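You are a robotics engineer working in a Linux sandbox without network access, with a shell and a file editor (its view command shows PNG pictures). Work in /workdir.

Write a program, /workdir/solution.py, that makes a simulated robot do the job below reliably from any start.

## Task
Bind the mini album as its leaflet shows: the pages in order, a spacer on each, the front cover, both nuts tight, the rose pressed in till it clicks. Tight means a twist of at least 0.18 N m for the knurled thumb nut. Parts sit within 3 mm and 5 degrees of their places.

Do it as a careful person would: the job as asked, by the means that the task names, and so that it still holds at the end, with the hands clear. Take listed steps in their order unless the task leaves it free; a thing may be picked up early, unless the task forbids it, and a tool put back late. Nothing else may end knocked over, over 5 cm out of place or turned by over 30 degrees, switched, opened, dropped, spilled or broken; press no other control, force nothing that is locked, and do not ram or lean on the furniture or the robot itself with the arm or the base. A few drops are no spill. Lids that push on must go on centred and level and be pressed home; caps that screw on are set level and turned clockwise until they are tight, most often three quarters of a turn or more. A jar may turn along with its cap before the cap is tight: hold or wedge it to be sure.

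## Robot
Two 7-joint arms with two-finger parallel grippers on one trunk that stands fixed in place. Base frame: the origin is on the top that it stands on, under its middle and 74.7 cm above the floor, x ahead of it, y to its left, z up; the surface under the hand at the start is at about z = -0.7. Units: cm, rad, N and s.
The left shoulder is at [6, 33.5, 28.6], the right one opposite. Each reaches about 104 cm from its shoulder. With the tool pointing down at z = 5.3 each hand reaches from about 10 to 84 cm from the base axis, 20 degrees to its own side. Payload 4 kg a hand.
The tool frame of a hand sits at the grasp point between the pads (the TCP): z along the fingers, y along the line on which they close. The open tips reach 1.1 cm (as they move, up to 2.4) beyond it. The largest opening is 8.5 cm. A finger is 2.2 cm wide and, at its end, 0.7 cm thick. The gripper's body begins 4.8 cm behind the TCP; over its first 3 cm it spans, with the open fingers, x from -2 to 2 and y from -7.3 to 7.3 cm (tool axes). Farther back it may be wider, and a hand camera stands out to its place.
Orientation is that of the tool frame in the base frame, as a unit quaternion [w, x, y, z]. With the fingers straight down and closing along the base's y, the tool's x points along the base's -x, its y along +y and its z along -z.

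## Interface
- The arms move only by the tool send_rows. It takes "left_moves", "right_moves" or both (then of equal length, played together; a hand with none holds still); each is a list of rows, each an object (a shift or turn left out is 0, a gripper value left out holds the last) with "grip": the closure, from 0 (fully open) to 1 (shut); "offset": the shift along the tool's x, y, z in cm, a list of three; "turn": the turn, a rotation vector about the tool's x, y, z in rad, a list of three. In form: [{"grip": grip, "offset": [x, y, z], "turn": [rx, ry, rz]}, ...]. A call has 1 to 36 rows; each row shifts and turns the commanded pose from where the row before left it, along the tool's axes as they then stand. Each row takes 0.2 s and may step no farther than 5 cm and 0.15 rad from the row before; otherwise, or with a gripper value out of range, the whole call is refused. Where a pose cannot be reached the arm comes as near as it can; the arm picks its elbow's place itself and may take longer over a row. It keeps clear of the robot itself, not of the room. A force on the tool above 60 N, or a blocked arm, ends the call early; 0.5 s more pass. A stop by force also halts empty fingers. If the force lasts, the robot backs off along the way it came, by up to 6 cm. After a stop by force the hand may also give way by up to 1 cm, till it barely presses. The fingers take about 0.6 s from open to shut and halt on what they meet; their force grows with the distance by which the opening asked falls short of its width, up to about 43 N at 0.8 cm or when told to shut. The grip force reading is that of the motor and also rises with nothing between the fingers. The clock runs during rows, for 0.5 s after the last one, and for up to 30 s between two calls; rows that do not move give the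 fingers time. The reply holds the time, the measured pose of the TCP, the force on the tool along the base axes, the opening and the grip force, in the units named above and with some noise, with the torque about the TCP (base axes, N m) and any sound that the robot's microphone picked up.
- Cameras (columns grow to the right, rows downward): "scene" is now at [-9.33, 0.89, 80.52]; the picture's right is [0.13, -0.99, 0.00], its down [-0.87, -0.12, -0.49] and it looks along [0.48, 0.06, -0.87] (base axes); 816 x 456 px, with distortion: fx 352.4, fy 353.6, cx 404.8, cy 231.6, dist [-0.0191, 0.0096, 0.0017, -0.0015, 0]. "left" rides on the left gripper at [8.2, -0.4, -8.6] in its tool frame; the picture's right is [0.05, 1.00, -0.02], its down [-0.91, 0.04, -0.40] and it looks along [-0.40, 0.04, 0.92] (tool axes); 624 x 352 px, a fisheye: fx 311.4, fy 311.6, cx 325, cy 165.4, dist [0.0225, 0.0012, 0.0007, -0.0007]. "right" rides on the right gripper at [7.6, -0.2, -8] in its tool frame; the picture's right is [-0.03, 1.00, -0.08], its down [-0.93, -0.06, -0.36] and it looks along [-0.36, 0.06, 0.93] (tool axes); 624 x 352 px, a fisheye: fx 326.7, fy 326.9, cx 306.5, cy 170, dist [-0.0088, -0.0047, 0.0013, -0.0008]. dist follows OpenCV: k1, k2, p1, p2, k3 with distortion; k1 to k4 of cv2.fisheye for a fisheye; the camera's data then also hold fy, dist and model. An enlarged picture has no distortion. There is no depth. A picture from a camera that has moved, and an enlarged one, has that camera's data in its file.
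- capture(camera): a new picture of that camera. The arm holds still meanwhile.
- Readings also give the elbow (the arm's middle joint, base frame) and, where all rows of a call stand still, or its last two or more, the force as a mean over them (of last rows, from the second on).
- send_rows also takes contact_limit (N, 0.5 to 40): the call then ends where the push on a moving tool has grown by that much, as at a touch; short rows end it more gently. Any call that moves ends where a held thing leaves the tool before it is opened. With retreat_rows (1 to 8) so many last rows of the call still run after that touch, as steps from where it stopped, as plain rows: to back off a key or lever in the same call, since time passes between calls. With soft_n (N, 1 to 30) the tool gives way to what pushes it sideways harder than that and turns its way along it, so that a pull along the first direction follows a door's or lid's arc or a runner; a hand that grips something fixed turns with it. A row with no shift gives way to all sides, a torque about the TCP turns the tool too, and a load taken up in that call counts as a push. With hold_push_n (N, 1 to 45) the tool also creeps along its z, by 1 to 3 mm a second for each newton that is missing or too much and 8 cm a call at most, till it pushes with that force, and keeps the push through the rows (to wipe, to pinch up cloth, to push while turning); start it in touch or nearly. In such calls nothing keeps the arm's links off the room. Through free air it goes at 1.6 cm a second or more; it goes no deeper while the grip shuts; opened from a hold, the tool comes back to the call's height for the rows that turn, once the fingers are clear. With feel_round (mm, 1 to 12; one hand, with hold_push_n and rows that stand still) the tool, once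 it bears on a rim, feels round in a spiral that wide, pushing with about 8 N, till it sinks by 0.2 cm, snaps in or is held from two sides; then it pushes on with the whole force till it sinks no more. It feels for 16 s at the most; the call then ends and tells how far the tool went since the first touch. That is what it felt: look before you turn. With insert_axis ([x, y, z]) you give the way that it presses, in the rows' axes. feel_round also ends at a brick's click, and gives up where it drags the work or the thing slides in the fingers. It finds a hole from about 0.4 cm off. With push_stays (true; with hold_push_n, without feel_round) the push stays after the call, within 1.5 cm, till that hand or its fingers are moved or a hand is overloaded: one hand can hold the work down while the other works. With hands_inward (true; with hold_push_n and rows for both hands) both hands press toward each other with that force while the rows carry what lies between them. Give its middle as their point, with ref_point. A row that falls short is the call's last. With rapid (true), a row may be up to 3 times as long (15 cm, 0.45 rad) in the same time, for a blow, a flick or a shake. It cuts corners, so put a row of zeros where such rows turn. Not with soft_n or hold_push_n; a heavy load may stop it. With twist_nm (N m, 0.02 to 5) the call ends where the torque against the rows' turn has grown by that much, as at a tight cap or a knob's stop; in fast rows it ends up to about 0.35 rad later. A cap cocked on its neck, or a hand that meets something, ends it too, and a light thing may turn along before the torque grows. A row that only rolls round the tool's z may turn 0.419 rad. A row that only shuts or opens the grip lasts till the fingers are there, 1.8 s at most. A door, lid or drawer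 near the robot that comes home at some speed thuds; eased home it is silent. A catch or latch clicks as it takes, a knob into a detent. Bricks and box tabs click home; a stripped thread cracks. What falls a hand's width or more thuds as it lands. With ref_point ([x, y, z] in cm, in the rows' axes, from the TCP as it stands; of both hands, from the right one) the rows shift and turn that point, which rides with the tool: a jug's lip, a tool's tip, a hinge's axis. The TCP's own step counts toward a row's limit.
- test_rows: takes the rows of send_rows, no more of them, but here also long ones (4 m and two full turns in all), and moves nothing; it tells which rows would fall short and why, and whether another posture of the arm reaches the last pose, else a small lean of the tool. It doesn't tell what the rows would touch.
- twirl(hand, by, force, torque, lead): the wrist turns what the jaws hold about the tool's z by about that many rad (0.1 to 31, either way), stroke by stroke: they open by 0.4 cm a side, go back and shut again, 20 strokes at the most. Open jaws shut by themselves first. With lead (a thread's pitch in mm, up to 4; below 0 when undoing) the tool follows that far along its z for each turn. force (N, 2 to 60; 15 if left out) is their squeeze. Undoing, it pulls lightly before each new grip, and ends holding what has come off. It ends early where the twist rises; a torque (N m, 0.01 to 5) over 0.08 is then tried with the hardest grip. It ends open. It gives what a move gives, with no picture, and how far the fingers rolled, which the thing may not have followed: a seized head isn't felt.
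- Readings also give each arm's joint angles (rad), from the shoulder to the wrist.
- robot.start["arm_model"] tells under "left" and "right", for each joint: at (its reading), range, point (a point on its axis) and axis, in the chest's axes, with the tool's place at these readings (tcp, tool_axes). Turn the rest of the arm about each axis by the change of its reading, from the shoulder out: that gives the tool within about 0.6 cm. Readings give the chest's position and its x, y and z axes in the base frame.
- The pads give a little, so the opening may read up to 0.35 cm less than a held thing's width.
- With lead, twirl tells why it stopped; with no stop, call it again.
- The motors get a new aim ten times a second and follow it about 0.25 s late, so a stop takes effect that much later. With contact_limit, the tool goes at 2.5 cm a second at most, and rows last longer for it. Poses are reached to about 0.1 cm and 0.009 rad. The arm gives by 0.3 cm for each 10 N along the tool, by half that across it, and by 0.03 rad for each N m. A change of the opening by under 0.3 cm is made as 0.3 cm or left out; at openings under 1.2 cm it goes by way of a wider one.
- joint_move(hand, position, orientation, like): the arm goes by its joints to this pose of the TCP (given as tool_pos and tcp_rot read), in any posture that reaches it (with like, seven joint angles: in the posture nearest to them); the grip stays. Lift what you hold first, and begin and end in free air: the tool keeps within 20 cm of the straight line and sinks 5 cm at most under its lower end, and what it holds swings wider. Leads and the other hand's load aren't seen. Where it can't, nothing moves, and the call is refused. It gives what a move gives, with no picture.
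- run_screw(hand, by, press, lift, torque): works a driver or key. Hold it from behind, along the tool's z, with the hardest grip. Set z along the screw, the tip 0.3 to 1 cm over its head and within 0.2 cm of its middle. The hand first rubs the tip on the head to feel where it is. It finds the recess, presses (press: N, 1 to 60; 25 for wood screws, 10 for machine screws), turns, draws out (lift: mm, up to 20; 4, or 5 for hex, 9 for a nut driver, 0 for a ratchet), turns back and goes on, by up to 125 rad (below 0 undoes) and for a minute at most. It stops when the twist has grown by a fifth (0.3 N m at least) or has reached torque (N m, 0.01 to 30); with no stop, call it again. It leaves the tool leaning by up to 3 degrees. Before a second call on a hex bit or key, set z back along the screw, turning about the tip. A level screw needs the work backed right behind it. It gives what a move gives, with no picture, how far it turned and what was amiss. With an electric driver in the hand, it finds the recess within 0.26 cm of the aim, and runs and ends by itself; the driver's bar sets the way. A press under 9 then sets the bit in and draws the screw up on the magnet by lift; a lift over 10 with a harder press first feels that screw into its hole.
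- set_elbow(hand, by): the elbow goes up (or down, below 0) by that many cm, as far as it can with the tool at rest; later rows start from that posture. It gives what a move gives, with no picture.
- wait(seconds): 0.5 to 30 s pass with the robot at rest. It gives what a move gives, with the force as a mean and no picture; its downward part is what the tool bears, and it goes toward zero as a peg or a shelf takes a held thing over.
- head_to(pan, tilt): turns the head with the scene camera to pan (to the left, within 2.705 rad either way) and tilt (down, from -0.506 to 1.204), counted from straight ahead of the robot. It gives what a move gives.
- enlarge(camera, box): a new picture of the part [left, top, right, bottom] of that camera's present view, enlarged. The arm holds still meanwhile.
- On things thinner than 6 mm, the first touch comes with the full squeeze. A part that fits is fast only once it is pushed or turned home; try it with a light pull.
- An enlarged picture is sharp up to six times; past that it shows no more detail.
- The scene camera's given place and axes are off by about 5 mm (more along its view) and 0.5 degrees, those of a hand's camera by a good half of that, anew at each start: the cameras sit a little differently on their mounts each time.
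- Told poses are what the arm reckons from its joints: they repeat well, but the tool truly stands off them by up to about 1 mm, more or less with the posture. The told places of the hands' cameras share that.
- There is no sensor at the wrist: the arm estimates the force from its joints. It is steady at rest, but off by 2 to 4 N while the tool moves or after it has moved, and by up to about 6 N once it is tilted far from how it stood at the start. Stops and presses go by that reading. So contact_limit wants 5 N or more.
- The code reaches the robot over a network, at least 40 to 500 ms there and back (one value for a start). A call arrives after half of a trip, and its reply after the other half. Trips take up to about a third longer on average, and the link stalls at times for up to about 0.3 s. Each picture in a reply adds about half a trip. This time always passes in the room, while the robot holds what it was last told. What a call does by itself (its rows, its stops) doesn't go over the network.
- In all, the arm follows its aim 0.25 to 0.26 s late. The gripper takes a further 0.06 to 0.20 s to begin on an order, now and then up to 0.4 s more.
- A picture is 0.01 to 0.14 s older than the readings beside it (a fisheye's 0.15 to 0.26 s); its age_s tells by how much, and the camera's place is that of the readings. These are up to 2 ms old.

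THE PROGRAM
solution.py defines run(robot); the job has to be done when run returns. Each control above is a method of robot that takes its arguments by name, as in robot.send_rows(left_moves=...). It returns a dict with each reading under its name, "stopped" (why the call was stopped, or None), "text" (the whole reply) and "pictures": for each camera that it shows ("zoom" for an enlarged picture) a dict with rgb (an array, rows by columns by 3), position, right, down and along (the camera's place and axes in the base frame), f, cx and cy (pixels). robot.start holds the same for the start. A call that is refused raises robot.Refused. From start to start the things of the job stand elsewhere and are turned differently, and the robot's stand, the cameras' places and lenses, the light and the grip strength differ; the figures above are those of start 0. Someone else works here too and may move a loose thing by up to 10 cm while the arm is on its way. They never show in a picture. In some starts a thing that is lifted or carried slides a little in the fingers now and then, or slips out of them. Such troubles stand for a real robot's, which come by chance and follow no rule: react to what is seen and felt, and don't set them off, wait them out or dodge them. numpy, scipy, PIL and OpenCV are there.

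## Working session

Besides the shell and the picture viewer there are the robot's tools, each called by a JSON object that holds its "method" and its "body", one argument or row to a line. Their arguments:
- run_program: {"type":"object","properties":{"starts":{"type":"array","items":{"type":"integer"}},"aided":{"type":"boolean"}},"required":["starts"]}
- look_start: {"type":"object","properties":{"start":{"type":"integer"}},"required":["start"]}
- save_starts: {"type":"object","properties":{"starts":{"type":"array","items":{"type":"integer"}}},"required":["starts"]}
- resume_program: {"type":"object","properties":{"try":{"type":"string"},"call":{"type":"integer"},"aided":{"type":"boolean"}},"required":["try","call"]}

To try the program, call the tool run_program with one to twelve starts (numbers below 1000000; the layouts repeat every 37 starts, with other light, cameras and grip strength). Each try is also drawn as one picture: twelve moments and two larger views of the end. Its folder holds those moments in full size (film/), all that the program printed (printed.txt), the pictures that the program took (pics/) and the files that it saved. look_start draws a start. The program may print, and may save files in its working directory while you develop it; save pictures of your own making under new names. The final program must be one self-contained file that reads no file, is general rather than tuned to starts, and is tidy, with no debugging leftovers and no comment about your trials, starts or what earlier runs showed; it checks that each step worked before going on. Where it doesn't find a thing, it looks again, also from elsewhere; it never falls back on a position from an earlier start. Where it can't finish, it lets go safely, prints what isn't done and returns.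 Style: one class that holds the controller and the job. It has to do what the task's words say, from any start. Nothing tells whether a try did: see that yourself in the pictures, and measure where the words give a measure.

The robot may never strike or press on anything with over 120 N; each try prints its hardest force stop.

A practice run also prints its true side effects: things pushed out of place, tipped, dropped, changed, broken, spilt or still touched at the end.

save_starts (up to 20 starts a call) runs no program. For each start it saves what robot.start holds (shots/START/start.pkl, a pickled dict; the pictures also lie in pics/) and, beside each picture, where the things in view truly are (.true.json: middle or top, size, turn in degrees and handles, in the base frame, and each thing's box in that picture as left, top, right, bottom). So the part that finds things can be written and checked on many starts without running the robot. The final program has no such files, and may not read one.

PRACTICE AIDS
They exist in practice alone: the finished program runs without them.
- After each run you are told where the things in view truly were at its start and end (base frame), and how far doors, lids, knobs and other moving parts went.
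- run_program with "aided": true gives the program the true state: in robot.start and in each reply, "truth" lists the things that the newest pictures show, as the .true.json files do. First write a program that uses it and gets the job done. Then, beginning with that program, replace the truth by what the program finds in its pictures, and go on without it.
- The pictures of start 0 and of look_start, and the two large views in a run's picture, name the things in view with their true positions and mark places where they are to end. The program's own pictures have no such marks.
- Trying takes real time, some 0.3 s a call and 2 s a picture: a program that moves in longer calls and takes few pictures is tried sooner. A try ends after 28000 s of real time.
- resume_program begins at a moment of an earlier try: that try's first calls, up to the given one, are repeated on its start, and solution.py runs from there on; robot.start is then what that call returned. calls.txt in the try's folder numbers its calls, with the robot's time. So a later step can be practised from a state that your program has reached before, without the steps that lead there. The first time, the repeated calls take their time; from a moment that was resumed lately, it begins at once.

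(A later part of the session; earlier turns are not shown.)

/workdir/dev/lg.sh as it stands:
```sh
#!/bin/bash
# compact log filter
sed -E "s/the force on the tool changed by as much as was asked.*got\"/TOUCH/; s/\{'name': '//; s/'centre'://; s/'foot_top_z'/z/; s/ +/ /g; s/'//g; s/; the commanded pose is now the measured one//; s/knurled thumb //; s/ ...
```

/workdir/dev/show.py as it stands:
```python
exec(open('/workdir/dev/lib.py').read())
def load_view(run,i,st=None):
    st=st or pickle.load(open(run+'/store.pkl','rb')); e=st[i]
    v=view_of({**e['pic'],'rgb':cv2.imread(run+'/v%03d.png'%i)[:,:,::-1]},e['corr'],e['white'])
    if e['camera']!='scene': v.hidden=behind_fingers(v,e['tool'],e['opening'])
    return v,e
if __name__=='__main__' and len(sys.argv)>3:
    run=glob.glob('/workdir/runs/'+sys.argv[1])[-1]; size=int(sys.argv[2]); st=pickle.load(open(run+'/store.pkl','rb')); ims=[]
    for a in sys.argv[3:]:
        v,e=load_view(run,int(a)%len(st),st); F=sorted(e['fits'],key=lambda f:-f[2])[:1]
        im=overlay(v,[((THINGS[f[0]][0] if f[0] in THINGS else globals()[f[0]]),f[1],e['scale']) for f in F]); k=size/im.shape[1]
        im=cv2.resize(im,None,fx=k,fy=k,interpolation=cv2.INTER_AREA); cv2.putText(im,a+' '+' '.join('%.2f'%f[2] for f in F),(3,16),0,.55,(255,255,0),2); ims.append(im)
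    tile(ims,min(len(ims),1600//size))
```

```bash
cd /workdir; python3 dev/odd.py '028*' | grep -v -E "is_tight True|^ #" | cut -c1-170 | head -120; grep -h "page'," runs/028*/log.txt | cut -c1-120
```

```text
--- 028_start125
 103 166.8 look_at v28 spacer [] None | album: None
 103 166.8 TROUBLE in pick_up the spacer is no longer where it was
 109 174.2 FORCED search v31 [(spacer, 1.00)] [([-0.6, -33.6, 0.1], 0)]
 134 216.9 lower 5.76 short 0.12 [0.1, 0.5, 3.3] err [0. 0. 0.]
 139 222.2 look_at v38 spacer [0.86] [-0.07 -0.01 0.05] [-0.008 0.005 0.002] | album: [-0.07 -0.01 1.09] [-0.008 0.005 0.002]
 203 317.9 look_at v54 spacer [0.58] [0.12 -0.01 0.64] [0.002 -0.055 0.001] | album: [0.12 -0.01 2.73] [0.002 -0.055 0.001]
 207 327.1 lower 7.41 short 0.54 [-0.5, -0.3, 2.5] err [0. 0. 0.]
 213 335.7 push (6,) {} [-0.3, 0.5, 1.7] tips [-0.06 -0.15 2.13] False
 214 337.2 push: press_on (array([0., 0., 2.]), 6, array([[0.28, 0. ],
 461 712.0 fit v116 POSTS 0.69 [-0.02 -0.04 0. ] [-0. 0. 0.]
 515 845.9 look_at v123 nut [0.77, 0.47, 0.4] [-0.25 -0.12 -0.21] [-0.003 0.009 -0.001] | album: [-7.8 -48.03 0.97] [-0.005 0.007 -0.003]
 627 1054.5 send_rows [heard: snap] [-0.4, -0.7, 7.9]
 629 1056.3 push (48.0,) {} [0.8, 1.2, 2.6] tips [-0.8 -6.85 6.69] True
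 634 1061.0 look_at v142 rose [0.53] [-0.23 -0.03 0.23] [-0. -0.001 -0. ] | album: [-1. -6.81 7.48] [-0. -0.001 -0. ]
 634 1061.0 ==== checkpoint end 10:49:05 cpu 54
--- 028_start126
 125 219.6 lower 5.53 short 5.23 [0.4, 2.7, 1.2] err [0. 0. 0.]
 133 231.5 catch: threaded at try 2
 332 541.1 look_at v87 spacer [0.86] [0.03 0.04 0.1 ] [0.01 -0.001 -0.001] | album: [0.03 0.04 4.17] [0.01 -0.001 -0.001]
 395 642.2 lower 1.53 short 1.22 [-1.4, 1.1, 2.6] err [0. 0. 0.]
 404 654.0 lower 1.44 short 1.18 [0.7, 0.6, 3.0] err [0. 0. 0.]
 412 664.3 catch: threaded at try 3
 ( 9 spacer took 76 s)
 ( 12 tightening the first nut took 127 s)
 ( 14 tightening the second nut took 136 s)
 670 1189.3 send_rows [heard: snap] [0.1, 0.2, 10.4]
 671 1190.3 push (48.0,) {} [1.8, 3.4, 3.9] tips [-0.78 -6.59 6.51] True
 676 1195.5 ==== checkpoint end 10:58:17 cpu 58
--- 028_start127
 62 104.8 plan 1 right cost 23.3 side 1.57 lean 0.30 shift -0.0 turn 0.00 [-5.13 35.95 0.54] [-0.007 -0.003 0.003]
 192 303.8 look_at v49 spacer [0.72] [0.03 0.02 0.18] [0.011 -0.019 0.001] | album: [0.03 0.02 2.28] [0.011 -0.019 0.001]
 275 426.5 look_at v70 blue page [0.98] [0.02 0.22 0.27] [0.009 0.003 -0.036] | album: [0.04 -2.81 9.07] [0.002 0.002 -0.042]
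 301 461.6 look_at v77 spacer [] None | album: None
 301 461.6 TROUBLE in pick_up the spacer is no longer where it was
 308 470.8 FORCED search v80 [(spacer, 1.00)] []
 339 518.0 look_at v87 spacer [0.85] [-0.03 -0.02 0.05] [0.004 0.002 -0.004] | album: [-0.03 -0.02 4.25] [0.004 0.002 -0.004]
 638 1092.2 send_rows [heard: snap, "stopped in row 6 (left hand): TOUCH] [-0.8, 2.1, 3.0]
 641 1095.6 push (48.0,) {} [-1.9, 2.0, 3.1] tips [-0.74 -6.8 6.77] True
 646 1100.5 look_at v142 rose [0.55] [-0.18 -0.18 0.3 ] [-0.001 -0.002 -0. ] | album: [-0.96 -6.99 7.57] [-0.001 -0.002 -0. ]
 646 1100.5 ==== checkpoint end 10:48:59 cpu 57
--- 028_start128
 188 283.9 look_at v49 spacer [0.78] [-0.06 0.03 0.24] [0.047 0.03 -0.005] | album: [-0.06 0.03 2.3 ] [0.047 0.03 -0.005]
 238 358.3 look_at v62 spacer [0.96] [-0.01 -0.07 -0.31] [0.003 -0.002 -0.005] | album: [-2.96 -3.01 9.49] [0.003 -0.002 -0.005]
 253 376.2 look_at v66 spacer [0.85, 0.69] [-0. 0.08 0.03] [0.009 0.002 -0.002] | album: [-0. 0.08 3.13] [0.009 0.002 -0.002]
 303 449.5 look_at v78 spacer [0.95, 0.36] [0.05 -0.03 -0.18] [-0.001 -0.005 0. ] | album: [-2.94 -2.97 9.51] [-0.003 -0.007 -0.002]
 ( 12 tightening the first nut took 128 s)
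 524 814.0 fit v121 POSTS 0.61 [-0.06 0.03 0. ] [-0. -0. 0.]
 643 1045.0 send_rows [heard: snap, "stopped in row 6 (left hand): TOUCH] [1.5, 2.1, 2.2]
 646 1048.3 push (48.0,) {} [0.8, 0.6, 5.3] tips [-0.61 -6.81 6.6 ] True
 651 1053.5 look_at v137 rose [0.55] [-0.08 -0.07 0.23] [0.001 -0. 0. ] | album: [-0.85 -6.77 7.39] [0.001 -0. 0. ]
 651 1053.5 ==== checkpoint end 10:51:23 cpu 53
--- 028_start129
 67 114.0 plan 1 left cost 14.2 side 1.57 lean -0.15 shift -0.0 turn 0.00 [-4.68 34.31 0.58] [-0.001 -0.002 -0. ]
 130 196.5 look_at v36 spacer [0.84] [0.01 -0.07 0.08] [-0.005 0.004 0.001] | album: [0.01 -0.07 1.09] [-0.005 0.004 0.001]
 195 282.8 look_at v52 spacer [0.83] [-0.08 0.04 0.02] [0.003 0.006 -0.003] | album: [-0.08 0.04 2.05] [0.003 0.006 -0.003]
 ( 12 tightening the first nut took 131 s)
 639 1005.9 send_rows [heard: snap] [0.0, -2.4, 6.1]
 641 1007.5 push (48.0,) {} [0.9, -1.1, 3.9] tips [-0.68 -6.53 6.46] True
 646 1011.8 ==== checkpoint end 10:53:35 cpu 54
--- 028_start130
 157 279.2 plan 5 left cost 16.7 side 0.00 lean 0.00 shift 0.0 turn 0.00 [-5.06 -34.57 0.56] [0.005 -0.002 0.008]
 187 329.7 look_at v49 spacer [0.8, 0.63] [0.05 -0. 0.13] [0.011 -0.011 -0.004] | album: [0.05 -0. 2.14] [0.011 -0.011 -0.004]
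 222 388.7 plan 4 left cost 18.7 side 0.00 lean 0.00 shift 0.0 turn 0.00 [-5.02 -39.64 0.52] [0.012 -0.003 0.093]
 487 870.4 plan 1 left cost 18.4 side 0.79 lean -0.15 shift 0.1 turn 0.00 [-10.74 -43.38 1.54] [-0.002 -0.004 0. ]
 504 909.6 fit v121 POSTS 0.45 [0.1 -0. 0. ] [-0. -0. -0.]
 506 911.6 fit v122 POSTS 0.02 [-0.02 0.06 0. ] [0. 0. -0.]
 624 1167.3 send_rows [heard: snap] [-1.9, 2.4, 12.0]
 625 1168.4 push (48.0,) {} [0.5, 0.4, 0.1] tips [-0.72 -6.56 6.4 ] True
 630 1173.9 look_at v138 rose [0.57] [-0.24 -0.03 0.27] [-0. 0. -0.] | album: [-0.98 -6.53 7.21] [-0. 0. -0.]
 630 1173.9 ==== checkpoint end 10:59:00 cpu 58
--- 028_start131
 167 297.3 look_at v44 spacer [0.45, 0.38] None | album: None
 167 297.3 TROUBLE in pick_up the spacer is no longer where it was
 174 308.0 FORCED search v47 [(spacer, 1.00)] [([-1.1, -31.9, 0.1], 0), ([-3.7, -36.4, 0.1], 0)]
 205 367.7 look_at v54 spacer [0.77] [0.06 0.02 0.11] [0.015 -0.014 0.005] | album: [0.06 0.02 2.22] [0.015 -0.014 0.005]
 ( 3 spacer took 90 s)
 335 590.6 look_at v87 spacer [0.82] [0.01 0.09 0.12] [0.004 0.001 0. ] | album: [0.01 0.09 4.32] [0.004 0.001 0. ]
 624 1193.3 send_rows [heard: snap] [-0.2, 1.2, 6.1]
 626 1195.6 push (48.0,) {} [0.5, 0.2, 0.9] tips [-0.72 -6.82 6.74] True
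 631 1201.2 look_at v142 rose [0.49] [-0.14 -0.02 0.23] [0.001 -0.001 0. ] | album: [-0.92 -6.84 7.51] [0.001 -0.001 0. ]
 631 1201.2 ==== checkpoint end 10:48:52 cpu 59
--- 028_start132
 67 113.6 plan 1 right cost 24.6 side 1.57 lean 0.30 shift -0.0 turn 0.00 [-4.73 34.18 0.67] [-0.003 -0. 0.003]
 261 388.4 look_at v69 spacer [0.83] [-0.05 0.05 0.07] [0.016 -0.005 0.001] | album: [-0.05 0.05 3.1 ] [0.016 -0.005 0.001]
 648 1035.7 send_rows [heard: snap] [0.2, -3.3, 13.8]
 649 1036.7 push (48.0,) {} [0.7, 0.1, 3.4] tips [-0.74 -6.6 6.46] True
 654 1041.6 look_at v140 rose [0.58] [-0.24 0.01 0.27] [-0. -0. -0.] | album: [-0.98 -6.54 7.26] [-0. -0. -0.]
 654 1041.6 ==== checkpoint end 10:54:04 cpu 55
--- 028_start133
 124 206.7 look_at v33 spacer [0.84] [0.05 0.02 0.02] [0.018 0.001 0.001] | album: [0.05 0.02 1.07] [0.018 0.001 0.001]
 184 297.6 lower 4.72 short 4.44 [-0.9, 1.5, 2.6] err [0. 0. 0.]
 192 308.8 catch: threaded at try 2
 197 314.5 look_at v51 spacer [0.84] [-0.01 0.07 0.04] [0.011 0.003 -0.004] | album: [-0.01 0.07 2.13] [0.011 0.003 -0.004]
 263 415.6 look_at v68 spacer [0.85] [-0. -0.03 0.12] [0.004 -0.003 -0.002] | album: [-0. -0.03 3.26] [0.004 -0.003 -0.002]
 312 497.3 look_at v80 spacer [0.95] [-0.05 -0.05 -0.32] [0.001 -0.002 0.004] | album: [2.9 -3.01 9.36] [0.007 0. 0.007]
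 616 1094.1 send_rows [heard: snap] [-4.2, 1.9, 7.1]
 618 1096.0 push (48.0,) {} [-2.7, 2.1, 3.0] tips [-0.74 -6.79 6.72] True
 623 1101.6 ==== checkpoint end 10:47:12 cpu 51
--- 028_start134
 124 196.8 look_at v33 spacer [0.86] [-0.03 -0.02 0.01] [-0.007 0.006 -0.002] | album: [-0.03 -0.02 1.02] [-0.007 0.006 -0.002]
 191 295.6 look_at v49 spacer [0.86] [-0.04 0.03 -0.04] [0. 0.016 0.003] | album: [-0.04 0.03 1.99] [0. 0.016 0.003]
 ( 12 tightening the first nut took 126 s)
 629 1060.1 send_rows [heard: snap, "stopped in row 3 (right hand): TOUCH] [0.9, -1.0, 2.0]
 631 1061.9 push (48.0,) {} [0.5, -1.0, 2.2] tips [-0.71 -6.55 6.51] True
 636 1067.1 look_at v137 rose [0.63] [-0.14 -0.01 0.21] [-0.001 -0.001 -0. ] | album: [-0.89 -6.6 7.25] [-0.001 -0.001 -0. ]
 636 1067.1 ==== checkpoint end 10:50:44 cpu 54
--- 028_start135
 61 105.7 plan 1 left cost 14.8 side 1.57 lean -0.15 shift -0.0 turn 0.00 [-3.99 34.45 0.72] [-0.002 -0. -0.01 ]
 124 203.3 look_at v33 spacer [0.85] [0.05 0.04 0.04] [-0.007 -0.005 -0.006] | album: [0.05 0.04 1.06] [-0.007 -0.005 -0.006]
 184 291.9 lower 4.57 short 4.29 [-0.8, 1.1, 0.7] err [0. 0. 0.]
 192 302.5 catch: threaded at try 2
 197 308.1 look_at v51 spacer [0.67] [-0.04 0.02 0.15] [0.012 0.01 -0.001] | album: [-0.04 0.02 2.2 ] [0.012 0.01 -0.001]
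 263 405.6 look_at v68 spacer [0.81] [-0.01 0.03 0.03] [0.011 0.004 -0. ] | album: [-0.01 0.03 3.1 ] [0.011 0.004 -0. ]
 327 500.7 look_at v84 spacer [0.84] [-0.04 -0. 0.06] [0.001 0.006 -0.003] | album: [-0.04 -0. 4.15] [0.001 0.006 -0.003]
 ( 12 tightening the first nut took 129 s)
 ( 14 tightening the second nut took 128 s)
 637 1108.2 send_rows [heard: snap] [-1.1, 1.4, 17.7]
 638 1109.3 push (48.0,) {} [2.0, -0.2, 1.7] tips [-0.75 -6.73 6.53] True
 643 1114.5 look_at v139 rose [0.59] [-0.13 -0.07 0.21] [0.001 -0.001 0. ] | album: [-0.89 -6.7 7.29] [0.001 -0.001 0. ]
  10   13.6  ['red page', 'orange page', 'green page', 'blue page', 'purple page']
  10   12.8  ['red page', 'orange page', 'green page', 'blue page', 'purple page']
  10   11.7  ['red page', 'orange page', 'green page', 'blue page', 'purple page']
  10   11.9  ['red page', 'orange page', 'green page', 'blue page', 'purple page']
  10   12.9  ['red page', 'orange page', 'green page', 'blue page', 'purple page']
  10   14.3  ['red page', 'orange page', 'green page', 'blue page', 'purple page']
  10   14.3  ['red page', 'orange page', 'green page', 'blue page', 'purple page']
  10   10.4  ['red page', 'orange page', 'green page', 'blue page', 'purple page']
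  10   12.3  ['red page', 'orange page', 'green page', 'blue page', 'purple page']
  10   11.6  ['red page', 'orange page', 'green page', 'blue page', 'purple page']
  10   12.3  ['red page', 'orange page', 'green page', 'blue page', 'purple page']
  10   14.1  ['red page', 'orange page', 'green page', 'blue page', 'purple page']
```

View /workdir/runs/028_start130/film.png

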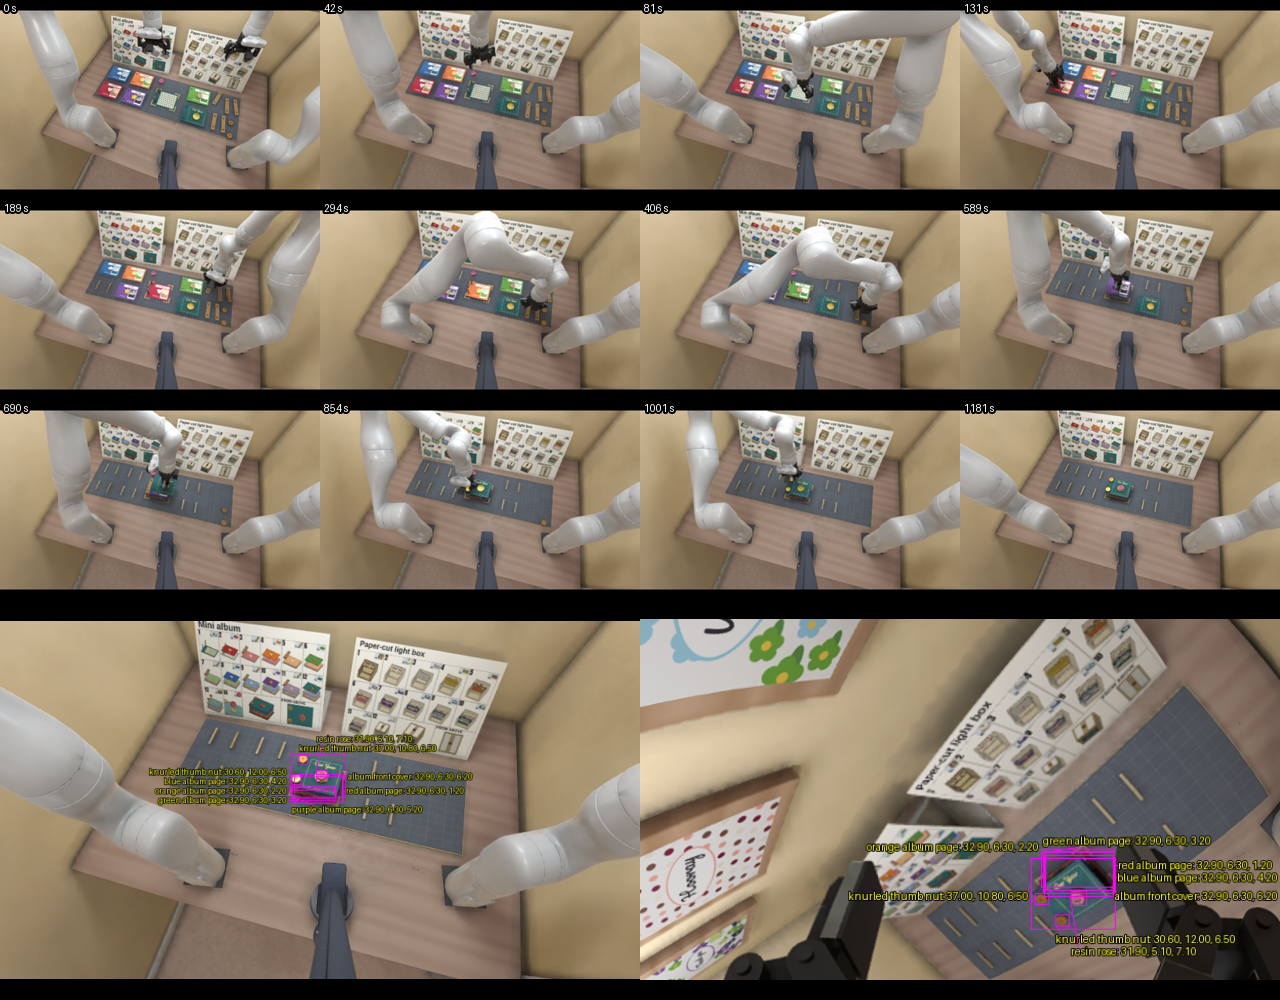

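```bash
cd /workdir && python3 dev/m1.py 500 028_start130:1 028_start130:121 028_start130:122 028_start130:138; cat dev/m1.py | head -20
```

```text
exec(open('/workdir/dev/show.py').read().split("if __name__")[0])
ims=[]
for a in sys.argv[2:]:
    r,i=a.split(':'); run=glob.glob('/workdir/runs/'+r)[-1]
    im=cv2.imread(run+'/v%03d.png'%int(i))[:,:,::-1].copy(); k=int(sys.argv[1])/im.shape[1]
    im=cv2.resize(im,None,fx=k,fy=k,interpolation=cv2.INTER_AREA); cv2.putText(im,a,(3,16),0,.55,(255,255,0),2); ims.append(im)
tile(ims,min(len(ims),1600//int(sys.argv[1])))
```

View /workdir/dev/a.png

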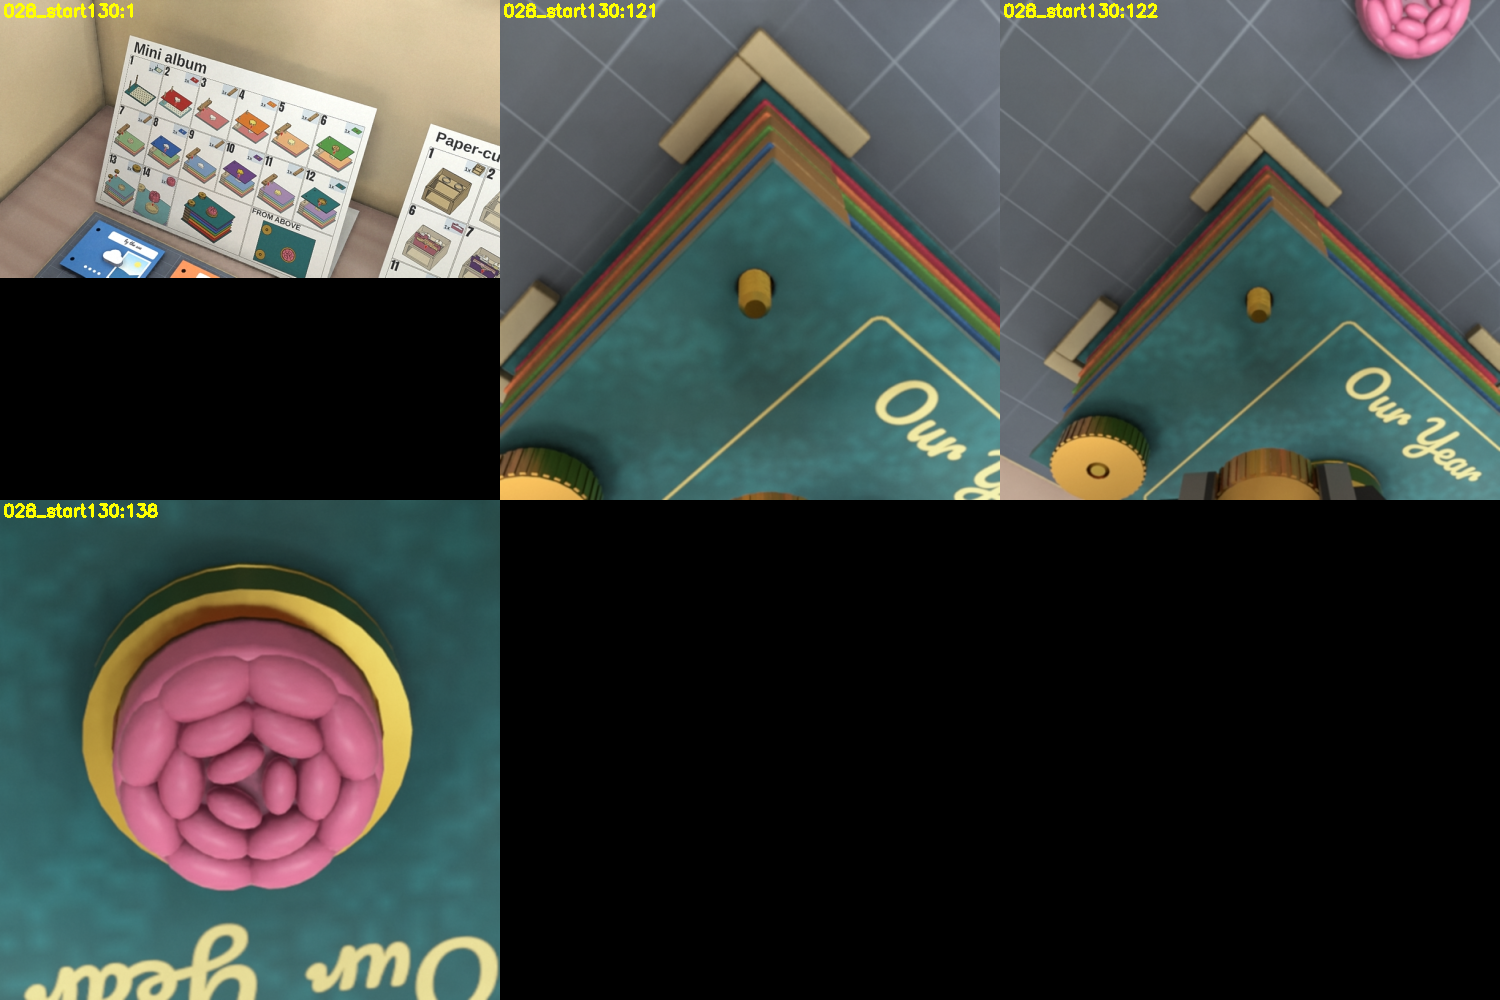

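```bash
cd /workdir && cat > dev/rose1.py <<'E'
import glob,pickle,sys,numpy as np
def yaw_of(p): return np.degrees(np.arctan2(p[1,0],p[0,0]))
for r in sorted(sum([glob.glob('runs/'+a) for a in sys.argv[1:]],[])):
    S=pickle.load(open(r+'/store.pkl','rb')); out=[]
    for i,s in enumerate(S):
        if i<len(S)-9 or s['camera']=='scene': continue
        t=[t for t in s['truth'] or [] if t['name'].startswith('resin')]
        if not t: continue
        a=yaw_of(s['albums'][s['camera']]); T=s['tool']
        side=(yaw_of(T)-a+180)%360-180
        out.append('%s%.0f/%.1f:%.1f'%(s['camera'][0],side,s['opening'],(t[0]['yaw']+90-a+180)%360-180))
    print(r[-3:],' '.join(out))
E
python3 dev/rose1.py '025*' '028*'; grep -n "ROSE\b" src/*.py | head -20; grep -n -A32 "^def grasps" src/*.py
```

```text
112 r90/8.5:-0.2 r43/8.5:-0.2 r180/8.5:-0.2 r180/3.9:-0.2 r180/3.0:-0.2 r180/3.0:-0.2 r179/3.0:-0.2 r179/8.5:-1.2
113 r40/8.5:0.6 l-135/8.5:0.6 l-135/4.0:0.6 l-135/3.1:0.6 l-135/3.1:0.6 l-136/3.1:-0.4 l-135/8.5:-0.4
115 r90/8.5:-0.1 r46/8.5:-0.1 r175/8.5:-0.1 r176/4.0:-0.1 r180/3.1:4.9 r180/3.1:4.9 r-180/3.1:4.9 r180/8.5:3.9
117 r90/8.5:-0.6 r60/8.5:-0.6 r180/8.5:-0.6 r180/3.8:-0.6 r180/3.0:-0.6 r180/3.0:-0.6 r179/3.0:-1.6 r179/8.5:-1.6
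118 r90/8.5:-0.6 r51/8.5:-0.6 r-176/8.5:-0.6 r-176/3.9:-0.6 r180/3.1:-4.6 r180/3.1:-4.6 r180/3.1:-5.6 r180/8.5:-5.6
119 r90/8.5:-0.3 r57/8.5:-0.3 l-180/8.5:-0.3 l-180/3.8:-0.3 l-180/3.0:-0.3 l-180/3.0:-0.3 l180/3.0:-0.3 l180/8.5:-0.3
120 r-45/8.5:-0.2 r-45/3.2:-0.2 r-45/2.4:-0.2 r-45/2.4:-0.2 r-45/2.4:-0.2 r-45/2.4:-0.2 r-45/8.5:-0.2 r-45/8.5:-0.2 r51/8.5:-0.2
121 r90/8.5:-0.5 r54/8.5:-0.5 l49/8.5:-0.5 l49/3.8:-0.5 l45/3.0:-4.5 l45/3.0:-4.5 l44/3.0:-4.5 l44/8.5:-4.5
122 r90/8.5:0.5 r37/8.5:0.5 r140/8.5:0.5 r140/4.0:0.5 r135/3.1:-5.5 r135/3.1:-5.5 r135/3.1:-5.5 r134/8.5:-6.5
123 r58/8.5:0.1 l90/8.5:0.1 l90/3.8:0.1 l90/3.0:0.1 l90/3.0:0.1 l90/3.0:-0.9 l90/8.5:-0.9
125 r90/8.5:-0.2 r34/8.5:-0.2 r177/8.5:-0.2 r177/4.0:-0.2 r-180/3.1:2.8 r-180/3.1:2.8 r179/3.1:2.8 r179/8.5:1.8
126 r90/8.5:0.2 r63/8.5:0.2 r-180/8.5:0.2 r-180/3.8:0.2 r180/3.0:0.2 r180/3.0:0.2 r180/3.0:-0.8 r180/8.5:-0.8
127 l90/8.5:0.0 l-37/8.5:0.0 l-132/8.5:0.0 l-132/3.9:0.0 l-135/3.1:-3.0 l-135/3.1:-3.0 l-135/3.1:-4.0 l-136/8.5:-4.0
128 l90/8.5:0.5 l-32/8.5:0.5 l-175/8.5:0.5 l-175/3.8:0.5 l180/3.0:-5.5 l180/3.0:-5.5 l180/3.0:-5.5 l180/8.5:-5.5
129 r90/8.5:0.4 r62/8.5:0.4 r-176/8.5:0.4 r-176/3.8:0.4 r-180/3.0:-3.6 r-180/3.0:-3.6 r179/3.0:-4.6 r179/8.5:-4.6
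130 l90/8.5:-0.2 l-28/8.5:-0.2 l-175/8.5:-0.2 l-175/3.7:-0.2 l-180/3.0:-4.2 l-180/3.0:-4.2 l179/3.0:-5.2 l179/8.5:-5.2
131 l90/8.5:-0.0 l-30/8.5:-0.0 l-176/8.5:-0.0 l-176/4.0:-0.0 l180/3.1:-4.0 l180/3.1:-4.0 l179/3.1:-5.0 l179/8.5:-5.0
132 r90/8.5:0.8 r56/8.5:0.8 r-180/8.5:0.8 r-180/3.8:0.8 r180/3.0:-0.2 r180/3.0:-0.2 r179/3.0:-0.2 r178/8.5:-1.2
133 l90/8.5:0.3 l-30/8.5:0.3 l-131/8.5:0.3 l-131/4.0:0.3 l-135/3.1:-3.7 l-135/3.1:-3.7 l-135/3.1:-4.7 l-135/8.5:-4.7
134 r90/8.5:0.5 r43/8.5:0.5 r-178/8.5:0.5 r-178/3.8:0.5 r-180/3.0:-1.5 r-180/3.0:-1.5 r179/3.0:-2.5 r179/8.5:-2.5
135 l90/8.5:0.5 l-37/8.5:0.5 l-175/8.5:0.5 l-175/3.8:0.5 l-180/3.0:-4.5 l-180/3.0:-4.5 l180/3.0:-4.5 l180/8.5:-4.5
136 r90/8.5:-0.3 r40/8.5:-0.3 r-176/8.5:-0.3 r-175/3.8:-0.3 r-180/3.0:-4.3 r-180/3.0:-4.3 r180/3.0:-5.3 r180/8.5:-5.3
src/d_draw.py:144:ROSE = part_kind(draw_rose, (0, 0, 0), (1.48, 1.48), 1.38, (0, 0, -0.55), 2.96, 0, ring((0, 0, 0), 0.9, 10))
src/d_draw.py:154:          "nut": (NUT, (1, 0.74, 0.3)), "rose": (ROSE, (1, 0.55, 0.74))}
src/d_draw.py:158:               for names, kinds in zip(FACES, (tipped_kinds(NUT, 0.8, 0), tipped_kinds(ROSE, 1.38, 0.4)))
src/e_find.py:121:    brightness = flattened(view, pose @ frame((0, 0, -scale * ROSE.thickness * foot)), 0.7, 0.15).sum(2)
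src/f_job.py:347:        sides = (0, side, -side) if kind is ROSE or self.last_seen is not None else (side, 0, -side)
src/f_job.py:681:        on_rim = frame(self.scale * (BEZEL + (0, 0, BEZEL_HEIGHT + ROSE.thickness)))
src/f_job.py:695:        seat = cover_seat + BEZEL + (0, 0, BEZEL_HEIGHT + ROSE.thickness - 0.6)
src/d_draw.py:162:def grasps(kind, scale):
src/d_draw.py-163-    """Ways to hold a part, the best first: a measure of its drawbacks, the tool's pose on the part, and the
src/d_draw.py-164-    tool's pose on the place where it lets go. Between the two, a tipped part makes a quarter turn or,
src/d_draw.py-165-    at worst, is only set down facing another way; on its side, its top faces along -x."""
src/d_draw.py-166-    def pose(side, lean, shift=0):
src/d_draw.py-167-        corner = (shift + np.clip(1.6 * lean, -0.7, 0.7), 0, FINGER_HALF_WIDTH * abs(np.sin(lean)))
src/d_draw.py-168-        return hand_pose(scale * kind.grip + apply(yawed(side), corner), side, lean)
src/d_draw.py-169-
src/d_draw.py-170-    all_round = np.arange(8) * np.pi / 4
src/d_draw.py-171-    if kind.tipped and kind.symmetry:
src/d_draw.py-172-        choices = [(drawback, pose(np.pi * (lean < 0), lean), pose(0, 1.0 if lean < 0 else -0.57))
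src/d_draw.py-173-                   for lean, drawback in ((1.0, 0), (-0.57, 0), (0.75, 4), (-0.3, 4))]
src/d_draw.py-174-        choices += [(80, *[pose(side, lean)] * 2) for side, lean in product((0, np.pi), (0, 0.3, -0.3, 0.6))]
src/d_draw.py-175-    elif kind.tipped:
src/d_draw.py-176-        choices = [(drawback, pose(side, lean), pose(np.pi * (lean < 0), 0.43 - lean))
src/d_draw.py-177-                   for side, (lean, drawback) in product(all_round, ((1.0, 0), (-0.57, 25)))]
src/d_draw.py-178-    else:
src/d_draw.py-179-        sides = {1: [(np.pi / 2, 0), (0, 8), (np.pi, 8)], 2: [(0, 0), (np.pi, 0)],
src/d_draw.py-180-                 0: [(side, 0) for side in all_round]}[kind.symmetry]
src/d_draw.py-181-        shifts = (0, 2.2, -2.2) if kind is SPACER else (0,)
src/d_draw.py-182-        choices = [(drawback + 4 * abs(shift) + 60 * abs(lean), *[pose(side, lean, shift)] * 2)
src/d_draw.py-183-                   for (side, drawback), shift, lean in product(sides, shifts, np.arange(-4, 5) * 0.15)]
src/d_draw.py-184-    return sorted(choices, key=lambda choice: choice[0])
src/d_draw.py-185-
src/d_draw.py-186-
```

```bash
cd /workdir && cat src/e_find.py
```

```text
# ---------------------------------------------------------------- finding parts

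SURE = 0.74             # the share of a drawing that has to show in a picture
LIKELY = 0.55           # the share that is enough where the part is known to be
PLAIN = 0.96            # the share from which on no better fit is sought
SPANS = (0.3, 0.2, 0.1, 0.05)
WIDE_SPANS = (0.8, 0.6, 0.4, *SPANS)

Sighting = namedtuple("Sighting", "pose share name", defaults=[None])


def drawn_edges(view, kind, pose, scale):
    edges = kind.draw(apply(inverse(pose), view.pose[:3, 3]) / scale)
    edges[:, :3] *= scale
    return edges


def tinted_like(name, colours, off_wood=False):
    """Which colours are near that thing's tint: nearer than to grey, to others of its kind or, if asked, to wood."""
    kind, tint = THINGS[name]
    rivals = [other for other_kind, other in THINGS.values() if other_kind is kind] + [GREY] + [WOOD] * off_wood
    tints = colours / (colours.max(-1, keepdims=True) + 1e-6)
    return length(tints - tint) <= np.minimum(0.35, length(tints[..., None, :] - rivals).min(-1))


def has_colour(view, name, pose, scale):
    kind = THINGS[name][0]
    pixels = project(view, apply(pose, scale * kind.swatches))
    colours = sample(view.rgb, pixels[None])[0]
    glaring = (colours > np.minimum(225, 0.85 * view.white))[:, :2].all(1) & ("nut" in name or name == "spacer")
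    return np.mean((tinted_like(name, colours / view.white, kind.tipped) | glaring) & in_picture(view, pixels)) > 0.45


def match(view, kind, guess, scale, reach, swing):
    """Poses in the guess's plane, within 'reach' and 'swing' of it, at which the drawing lies
    on edges of the picture; the likeliest first."""
    cell = 0.08 if kind.round else 0.14
    plane = guess @ frame(scale * kind.middle)
    margin = scale * length(kind.half) + 1
    flat = np.log(flattened(view, plane, np.add(reach, margin), cell) + 30)
    slopes = cv2.Sobel(flat, -1, 0, 1, scale=1 / 8) + 1j * cv2.Sobel(flat, -1, 1, 0, scale=1 / 8)
    field = (slopes ** 2).sum(2) / ((np.abs(slopes) ** 2).sum(2) + 0.08 ** 2)
    field = cv2.GaussianBlur(np.dstack([field.real, field.imag]), (0, 0), 1.0)
    size = int(margin / cell)
    step = 0.3 / length(kind.half)
    swing = min(swing, np.pi / kind.symmetry) if kind.symmetry else 0
    eye = apply(inverse(plane), view.pose[:3, 3])
    best = best_yaw = -1
    for yaw in step * np.arange(-round(swing / step), round(swing / step) + 1):
        local = yawed(yaw) @ frame(-scale * kind.middle)
        edges = drawn_edges(view, kind, plane @ local, scale)
        ends = apply(local, np.stack([edges[:, :3], edges[:, :3] + 0.01 * edges[:, 3:6]]))
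        ends = eye[:2] + (ends[..., :2] - eye[:2]) * eye[2] / (eye[2] - ends[..., 2:])
        double = 2 * np.arctan2(*(ends[1] - ends[0]).T[::-1])
        cells = np.clip(np.round(ends[0] / cell).astype(int), -size, size) + size
        stencil = np.zeros((2 * size + 1, 2 * size + 1, 2), np.float32)
        np.add.at(stencil, tuple(cells.T), -np.stack([np.cos(double), np.sin(double)], 1) / len(edges))
        score = cv2.matchTemplate(field, stencil, cv2.TM_CCORR)
        best_yaw = np.where(score > best, yaw, best_yaw)
        best = np.maximum(score, best)
    peaks = np.argwhere((best == cv2.dilate(best, np.ones((11, 11)))) & (best > 0.15))
    for peak in sorted(peaks, key=lambda place: -best[tuple(place)]):
        shift = (peak - (np.array(best.shape) - 1) / 2) * cell
        yield plane @ frame((*shift, 0), (0, 0, best_yaw[tuple(peak)])) @ frame(-scale * kind.middle)


def fit(view, kind, pose, scale, play, spans=SPANS):
    """Moves the drawing onto the picture's edges. 'play' is how far it may be off: sideways, in
    height, in tilt and in yaw."""
    weights = 1 / np.array(play)[[0, 0, 1, 2, 2, 3]]
    middle = scale * kind.middle

    def moved(change):
        return pose @ frame(middle + change[:3], change[3:]) @ frame(-middle)

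    def misses(change):
        return ((project(view, apply(moved(change), edges[:, :3])) - pixels) * across).sum(1)

    def cost(change):
        ratio = misses(change) * (strength > 0) / slack
        return np.concatenate([np.sign(ratio) * np.sqrt(np.log1p(ratio ** 2)), weights * change])

    change = np.zeros(6)
    for span in spans:
        edges = drawn_edges(view, kind, moved(change), scale)
        if view.hidden:
            edges = edges[~view.hidden(apply(moved(change), edges[:, :3]))]
        if len(edges) < 12:
            return Sighting(pose, 0.0)
        pixels, across, strength = find_edges(view, moved(change), edges, span)
        slack = max(0.6, 0.3 * span * view.focal[0] / apart(view.pose, pose @ frame(middle)))
        change = least_squares(cost, change, method="lm", max_nfev=150).x
    return Sighting(moved(change), np.mean((strength > 0) & (np.abs(misses(change)) < 1.5 * slack)))


def distinct(sightings):
    """The first one of the sightings at each place."""
    kept = []
    for seen in sightings:
        if all(apart(seen.pose, other.pose) > 1.8 for other in kept):
            kept.append(seen)
    return kept


def find(view, name, guess, scale, reach, swing, play, most=1, needed=SURE):
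    """The things of that name that the picture shows near the guess; the surest first. A close guess has a say."""
    kind = THINGS[name][0]
    likely = (pose for pose in match(view, kind, guess, scale, reach, swing) if has_colour(view, name, pose, scale))
    fits = [fit(view, kind, pose, scale, play) for pose in islice(likely, 2 * most + 1)]
    if kind.card and all(seen.share < 0.85 for seen in fits):
        fits += [fit(view, kind, seen.pose, scale, play, WIDE_SPANS) for seen in fits]
    fits.sort(key=lambda seen: 0.15 * apart(seen.pose, guess) * (np.max(reach) <= 1) - seen.share)
    return distinct(seen._replace(name=name) for seen in fits if seen.share >= needed)[:most]


def shows_right_end(view, rose, scale):
    """Whether the end of a sighted rose that is turned to the camera is plain just if it is its foot."""
    pose = rose.pose @ THINGS[rose.name][0].stance
    eye = apply(inverse(pose), view.pose[:3, 3])
    foot = eye[2] < 0
    brightness = flattened(view, pose @ frame((0, 0, -scale * ROSE.thickness * foot)), 0.7, 0.15).sum(2)
    return abs(eye[2]) < 0.4 * length(eye) or foot == (brightness.std() < 0.06 * brightness.mean())


def find_on_any_face(view, name, guess, scale, reach, most, needed):
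    """Finds round parts, also those that lie on another face than the name says."""
    names, play = next(names for names in FACES if name in names), (1, 1, 0.01, 0.1)
    found = [seen for other in names[:2] for seen in find(view, other, guess, scale, reach, 0, play, most, needed)]
    for yaw in np.arange(4) * np.pi / 2:
        found += find(view, names[2], guess @ yawed(yaw), scale, reach, np.pi / 4, play, most, needed + 0.05)
    return [seen for seen in found if "rose" not in name or shows_right_end(view, seen, scale)]


def outlined_poses(view, name, scale):
    """The poses in which that card would fill one of the two largest patches of its colour."""
    kind = THINGS[name][0]
    corners = scale * (kind.middle + [(*(kind.half * signs), 0) for signs in ((1, 1), (1, -1), (-1, -1), (-1, 1))])
    coloured = tinted_like(name, cv2.GaussianBlur(view.rgb, (0, 0), 1) / view.white, True).astype(np.uint8)
    patches = cv2.findContours(cv2.medianBlur(coloured, 5), cv2.RETR_EXTERNAL, cv2.CHAIN_APPROX_SIMPLE)[0]
    for hull in sorted(map(cv2.convexHull, patches), key=cv2.contourArea)[-2:]:
        points = cv2.approxPolyDP(hull, 2, True)[:, 0]
        if len(points) >= 4:
            rays = (max(map(np.array, combinations(points, 4)), key=cv2.contourArea) - view.centre) / view.focal
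            for shift in range(4):
                _, turns, places, _ = cv2.solvePnPGeneric(corners, np.roll(rays, shift, 0), np.eye(3), None,
                                                          flags=cv2.SOLVEPNP_IPPE)
                yield from (view.pose @ frame(place.ravel(), turn.ravel()) for turn, place in zip(turns, places))


def tilted_poses(view, kind, pose, scale):
    """The likeliest poses in planes that are tilted, or lie nearer or farther, against that of a pose."""
    sight = view.pose[:3, 3] - pose[:3, 3]
    for rise, roll, pitch in product((-1.2, 0, 1.2), (-0.4, 0, 0.4), (-0.3, 0, 0.3)):
        plane = frame(rise * sight / sight[2]) @ levelled(pose) @ frame(turn=(roll, pitch, 0))
        yield from islice(match(view, kind, plane, scale, 1.5, 0.3), 1)


def find_askew(view, name, guess, scale, reach, most):
    """Finds cards and spacers, also those that lie tilted or raised on other things."""
    kind = THINGS[name][0]
    level = find(view, name, guess, scale, reach, np.pi, (1, 1, 0.05, 0.1), most, 0.3)
    starts = [seen.pose for seen in level if seen.share < PLAIN or tilt_of(seen.pose) > 0.06]
    if kind.card and len(starts) == len(level):
        starts += outlined_poses(view, name, scale)
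    elif starts and len(starts) == len(level):
        starts += tilted_poses(view, kind, starts[0], scale)

    def credible(pose):
        return (tilt_of(pose) < (1.25 if kind.card else 0.7) and -4 < (pose - guess)[2, 3] < 11
                and has_colour(view, name, pose, scale))

    askew = [fit(view, kind, pose, scale, (4, 4, 0.5, 0.3), WIDE_SPANS[1:]) for pose in starts if credible(pose)]
    return ([seen._replace(name=name) for seen in askew if seen.share >= SURE + 0.05 and credible(seen.pose)]
            + [seen for seen in level if seen.share >= SURE])


def find_anyhow(view, name, guess, scale, reach, most, expected=False):
    """The things of that name within reach of the guess, however they lie; the surest first."""
    if THINGS[name][0].round:
        found = find_on_any_face(view, name, guess, scale, reach, most, LIKELY + 0.05 if expected else SURE)
    else:
        found = find_askew(view, name, guess, scale, reach, most)
    return distinct(sorted(found, key=lambda seen: 0.04 * (seen.name != name) - seen.share))


def behind_fingers(view, tool, opening):
    """A test of which points the gripper hides from its own camera."""
    eye = apply(inverse(tool), view.pose[:3, 3])

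    def hidden(points):
        points = apply(inverse(tool), points)
        covered = np.zeros(len(points), bool)
        for x in (-1.25, 0, 1.25):
            share = (eye[0] - x) / np.maximum(eye[0] - points[:, 0], 1e-3)
            _, y, z = (eye + share[:, None] * (points - eye)).T
            up, out = FINGERTIP - z, np.abs(y) - opening / 2
            covered |= (share < 1.02) & (up > -0.1) & (out > -0.1) & (out < 1.1 + 0.2 * up ** 2)
        return covered | ~in_picture(view, project(view, apply(tool, points)))

    return hidden


def paper_white(view, album, scale):
    paper = flattened(view, album @ frame((0, -6.2 * scale, 0)), 3.5, 0.1)
    return np.percentile(paper.reshape(-1, 3), 70, axis=0)


def calibration(sightings, scale):
    """From each hand's views of the back cover and its pose in each: how the hand's camera truly
    sits, where the album is for that hand, and the album's scale."""
    marks = np.array([(x, y, 0) for x in (-4.6, 4.6) for y in (-11.2, -6, -1.2)] + [(0, 0, POST_HEIGHT)])
    seen = [[project(view, apply(pose, scale * marks)) for view, pose in sightings[hand]] for hand in HANDS]

    def unpacked(values):
        rows = dict(zip(HANDS, values[1:].reshape(2, 4, 3)))
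        return ({hand: frame(*rows[hand][:2]) for hand in HANDS},
                {hand: sightings[hand][0][1] @ frame(*rows[hand][2:]) for hand in HANDS}, scale + values[0])

    def misses(values):
        corrections, albums, new_scale = unpacked(values)
        errors = [0.02 * values[1:].reshape(2, 4, 3)[:, 0].ravel()]
        for hand, pixels in zip(HANDS, seen):
            for (view, _), wanted in zip(sightings[hand], pixels):
                pose = view.pose @ inverse(view.told @ corrections[hand]) @ albums[hand]
                errors.append((project(view, apply(pose, new_scale * marks)) - wanted).ravel() * 20 / view.focal[0])
        return np.concatenate(errors)

    return unpacked(least_squares(misses, np.zeros(25), loss="soft_l1", f_scale=0.05).x)


def page_order(view, sheet):
    """The pages in the order in which a leaflet in that plane adds them; None if it shows no such steps.

    The leaflet draws each page in full colour in the step that adds it, and pale from then on."""
    cell = 0.15
    flat = flattened(view, sheet, (12, 28), cell)
    colours = (flat + 1) / (cv2.blur(cv2.dilate(flat, np.ones((31, 31))), (31, 31)) + 1)
    tints = colours / colours.max(-1, keepdims=True)
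    places = {}
    for name in PAGES:
        likeness = (1 - tints.min(-1)) ** 2 * np.exp(-(length(tints - THINGS[name][1]) / 0.3) ** 2)
        likeness = cv2.GaussianBlur(likeness * tinted_like(name, colours), (0, 0), 1.2 / cell)
        if likeness.max() < 0.02:
            return None
        places[name] = cell * np.array(np.unravel_index(likeness.argmax(), likeness.shape))
    if min(length(a - b) for a, b in combinations(places.values(), 2)) < 5:
        return None
    top = max(up for up, _ in places.values())
    return sorted(PAGES, key=lambda name: (round((top - places[name][0]) / 8.5), -places[name][1]))
```

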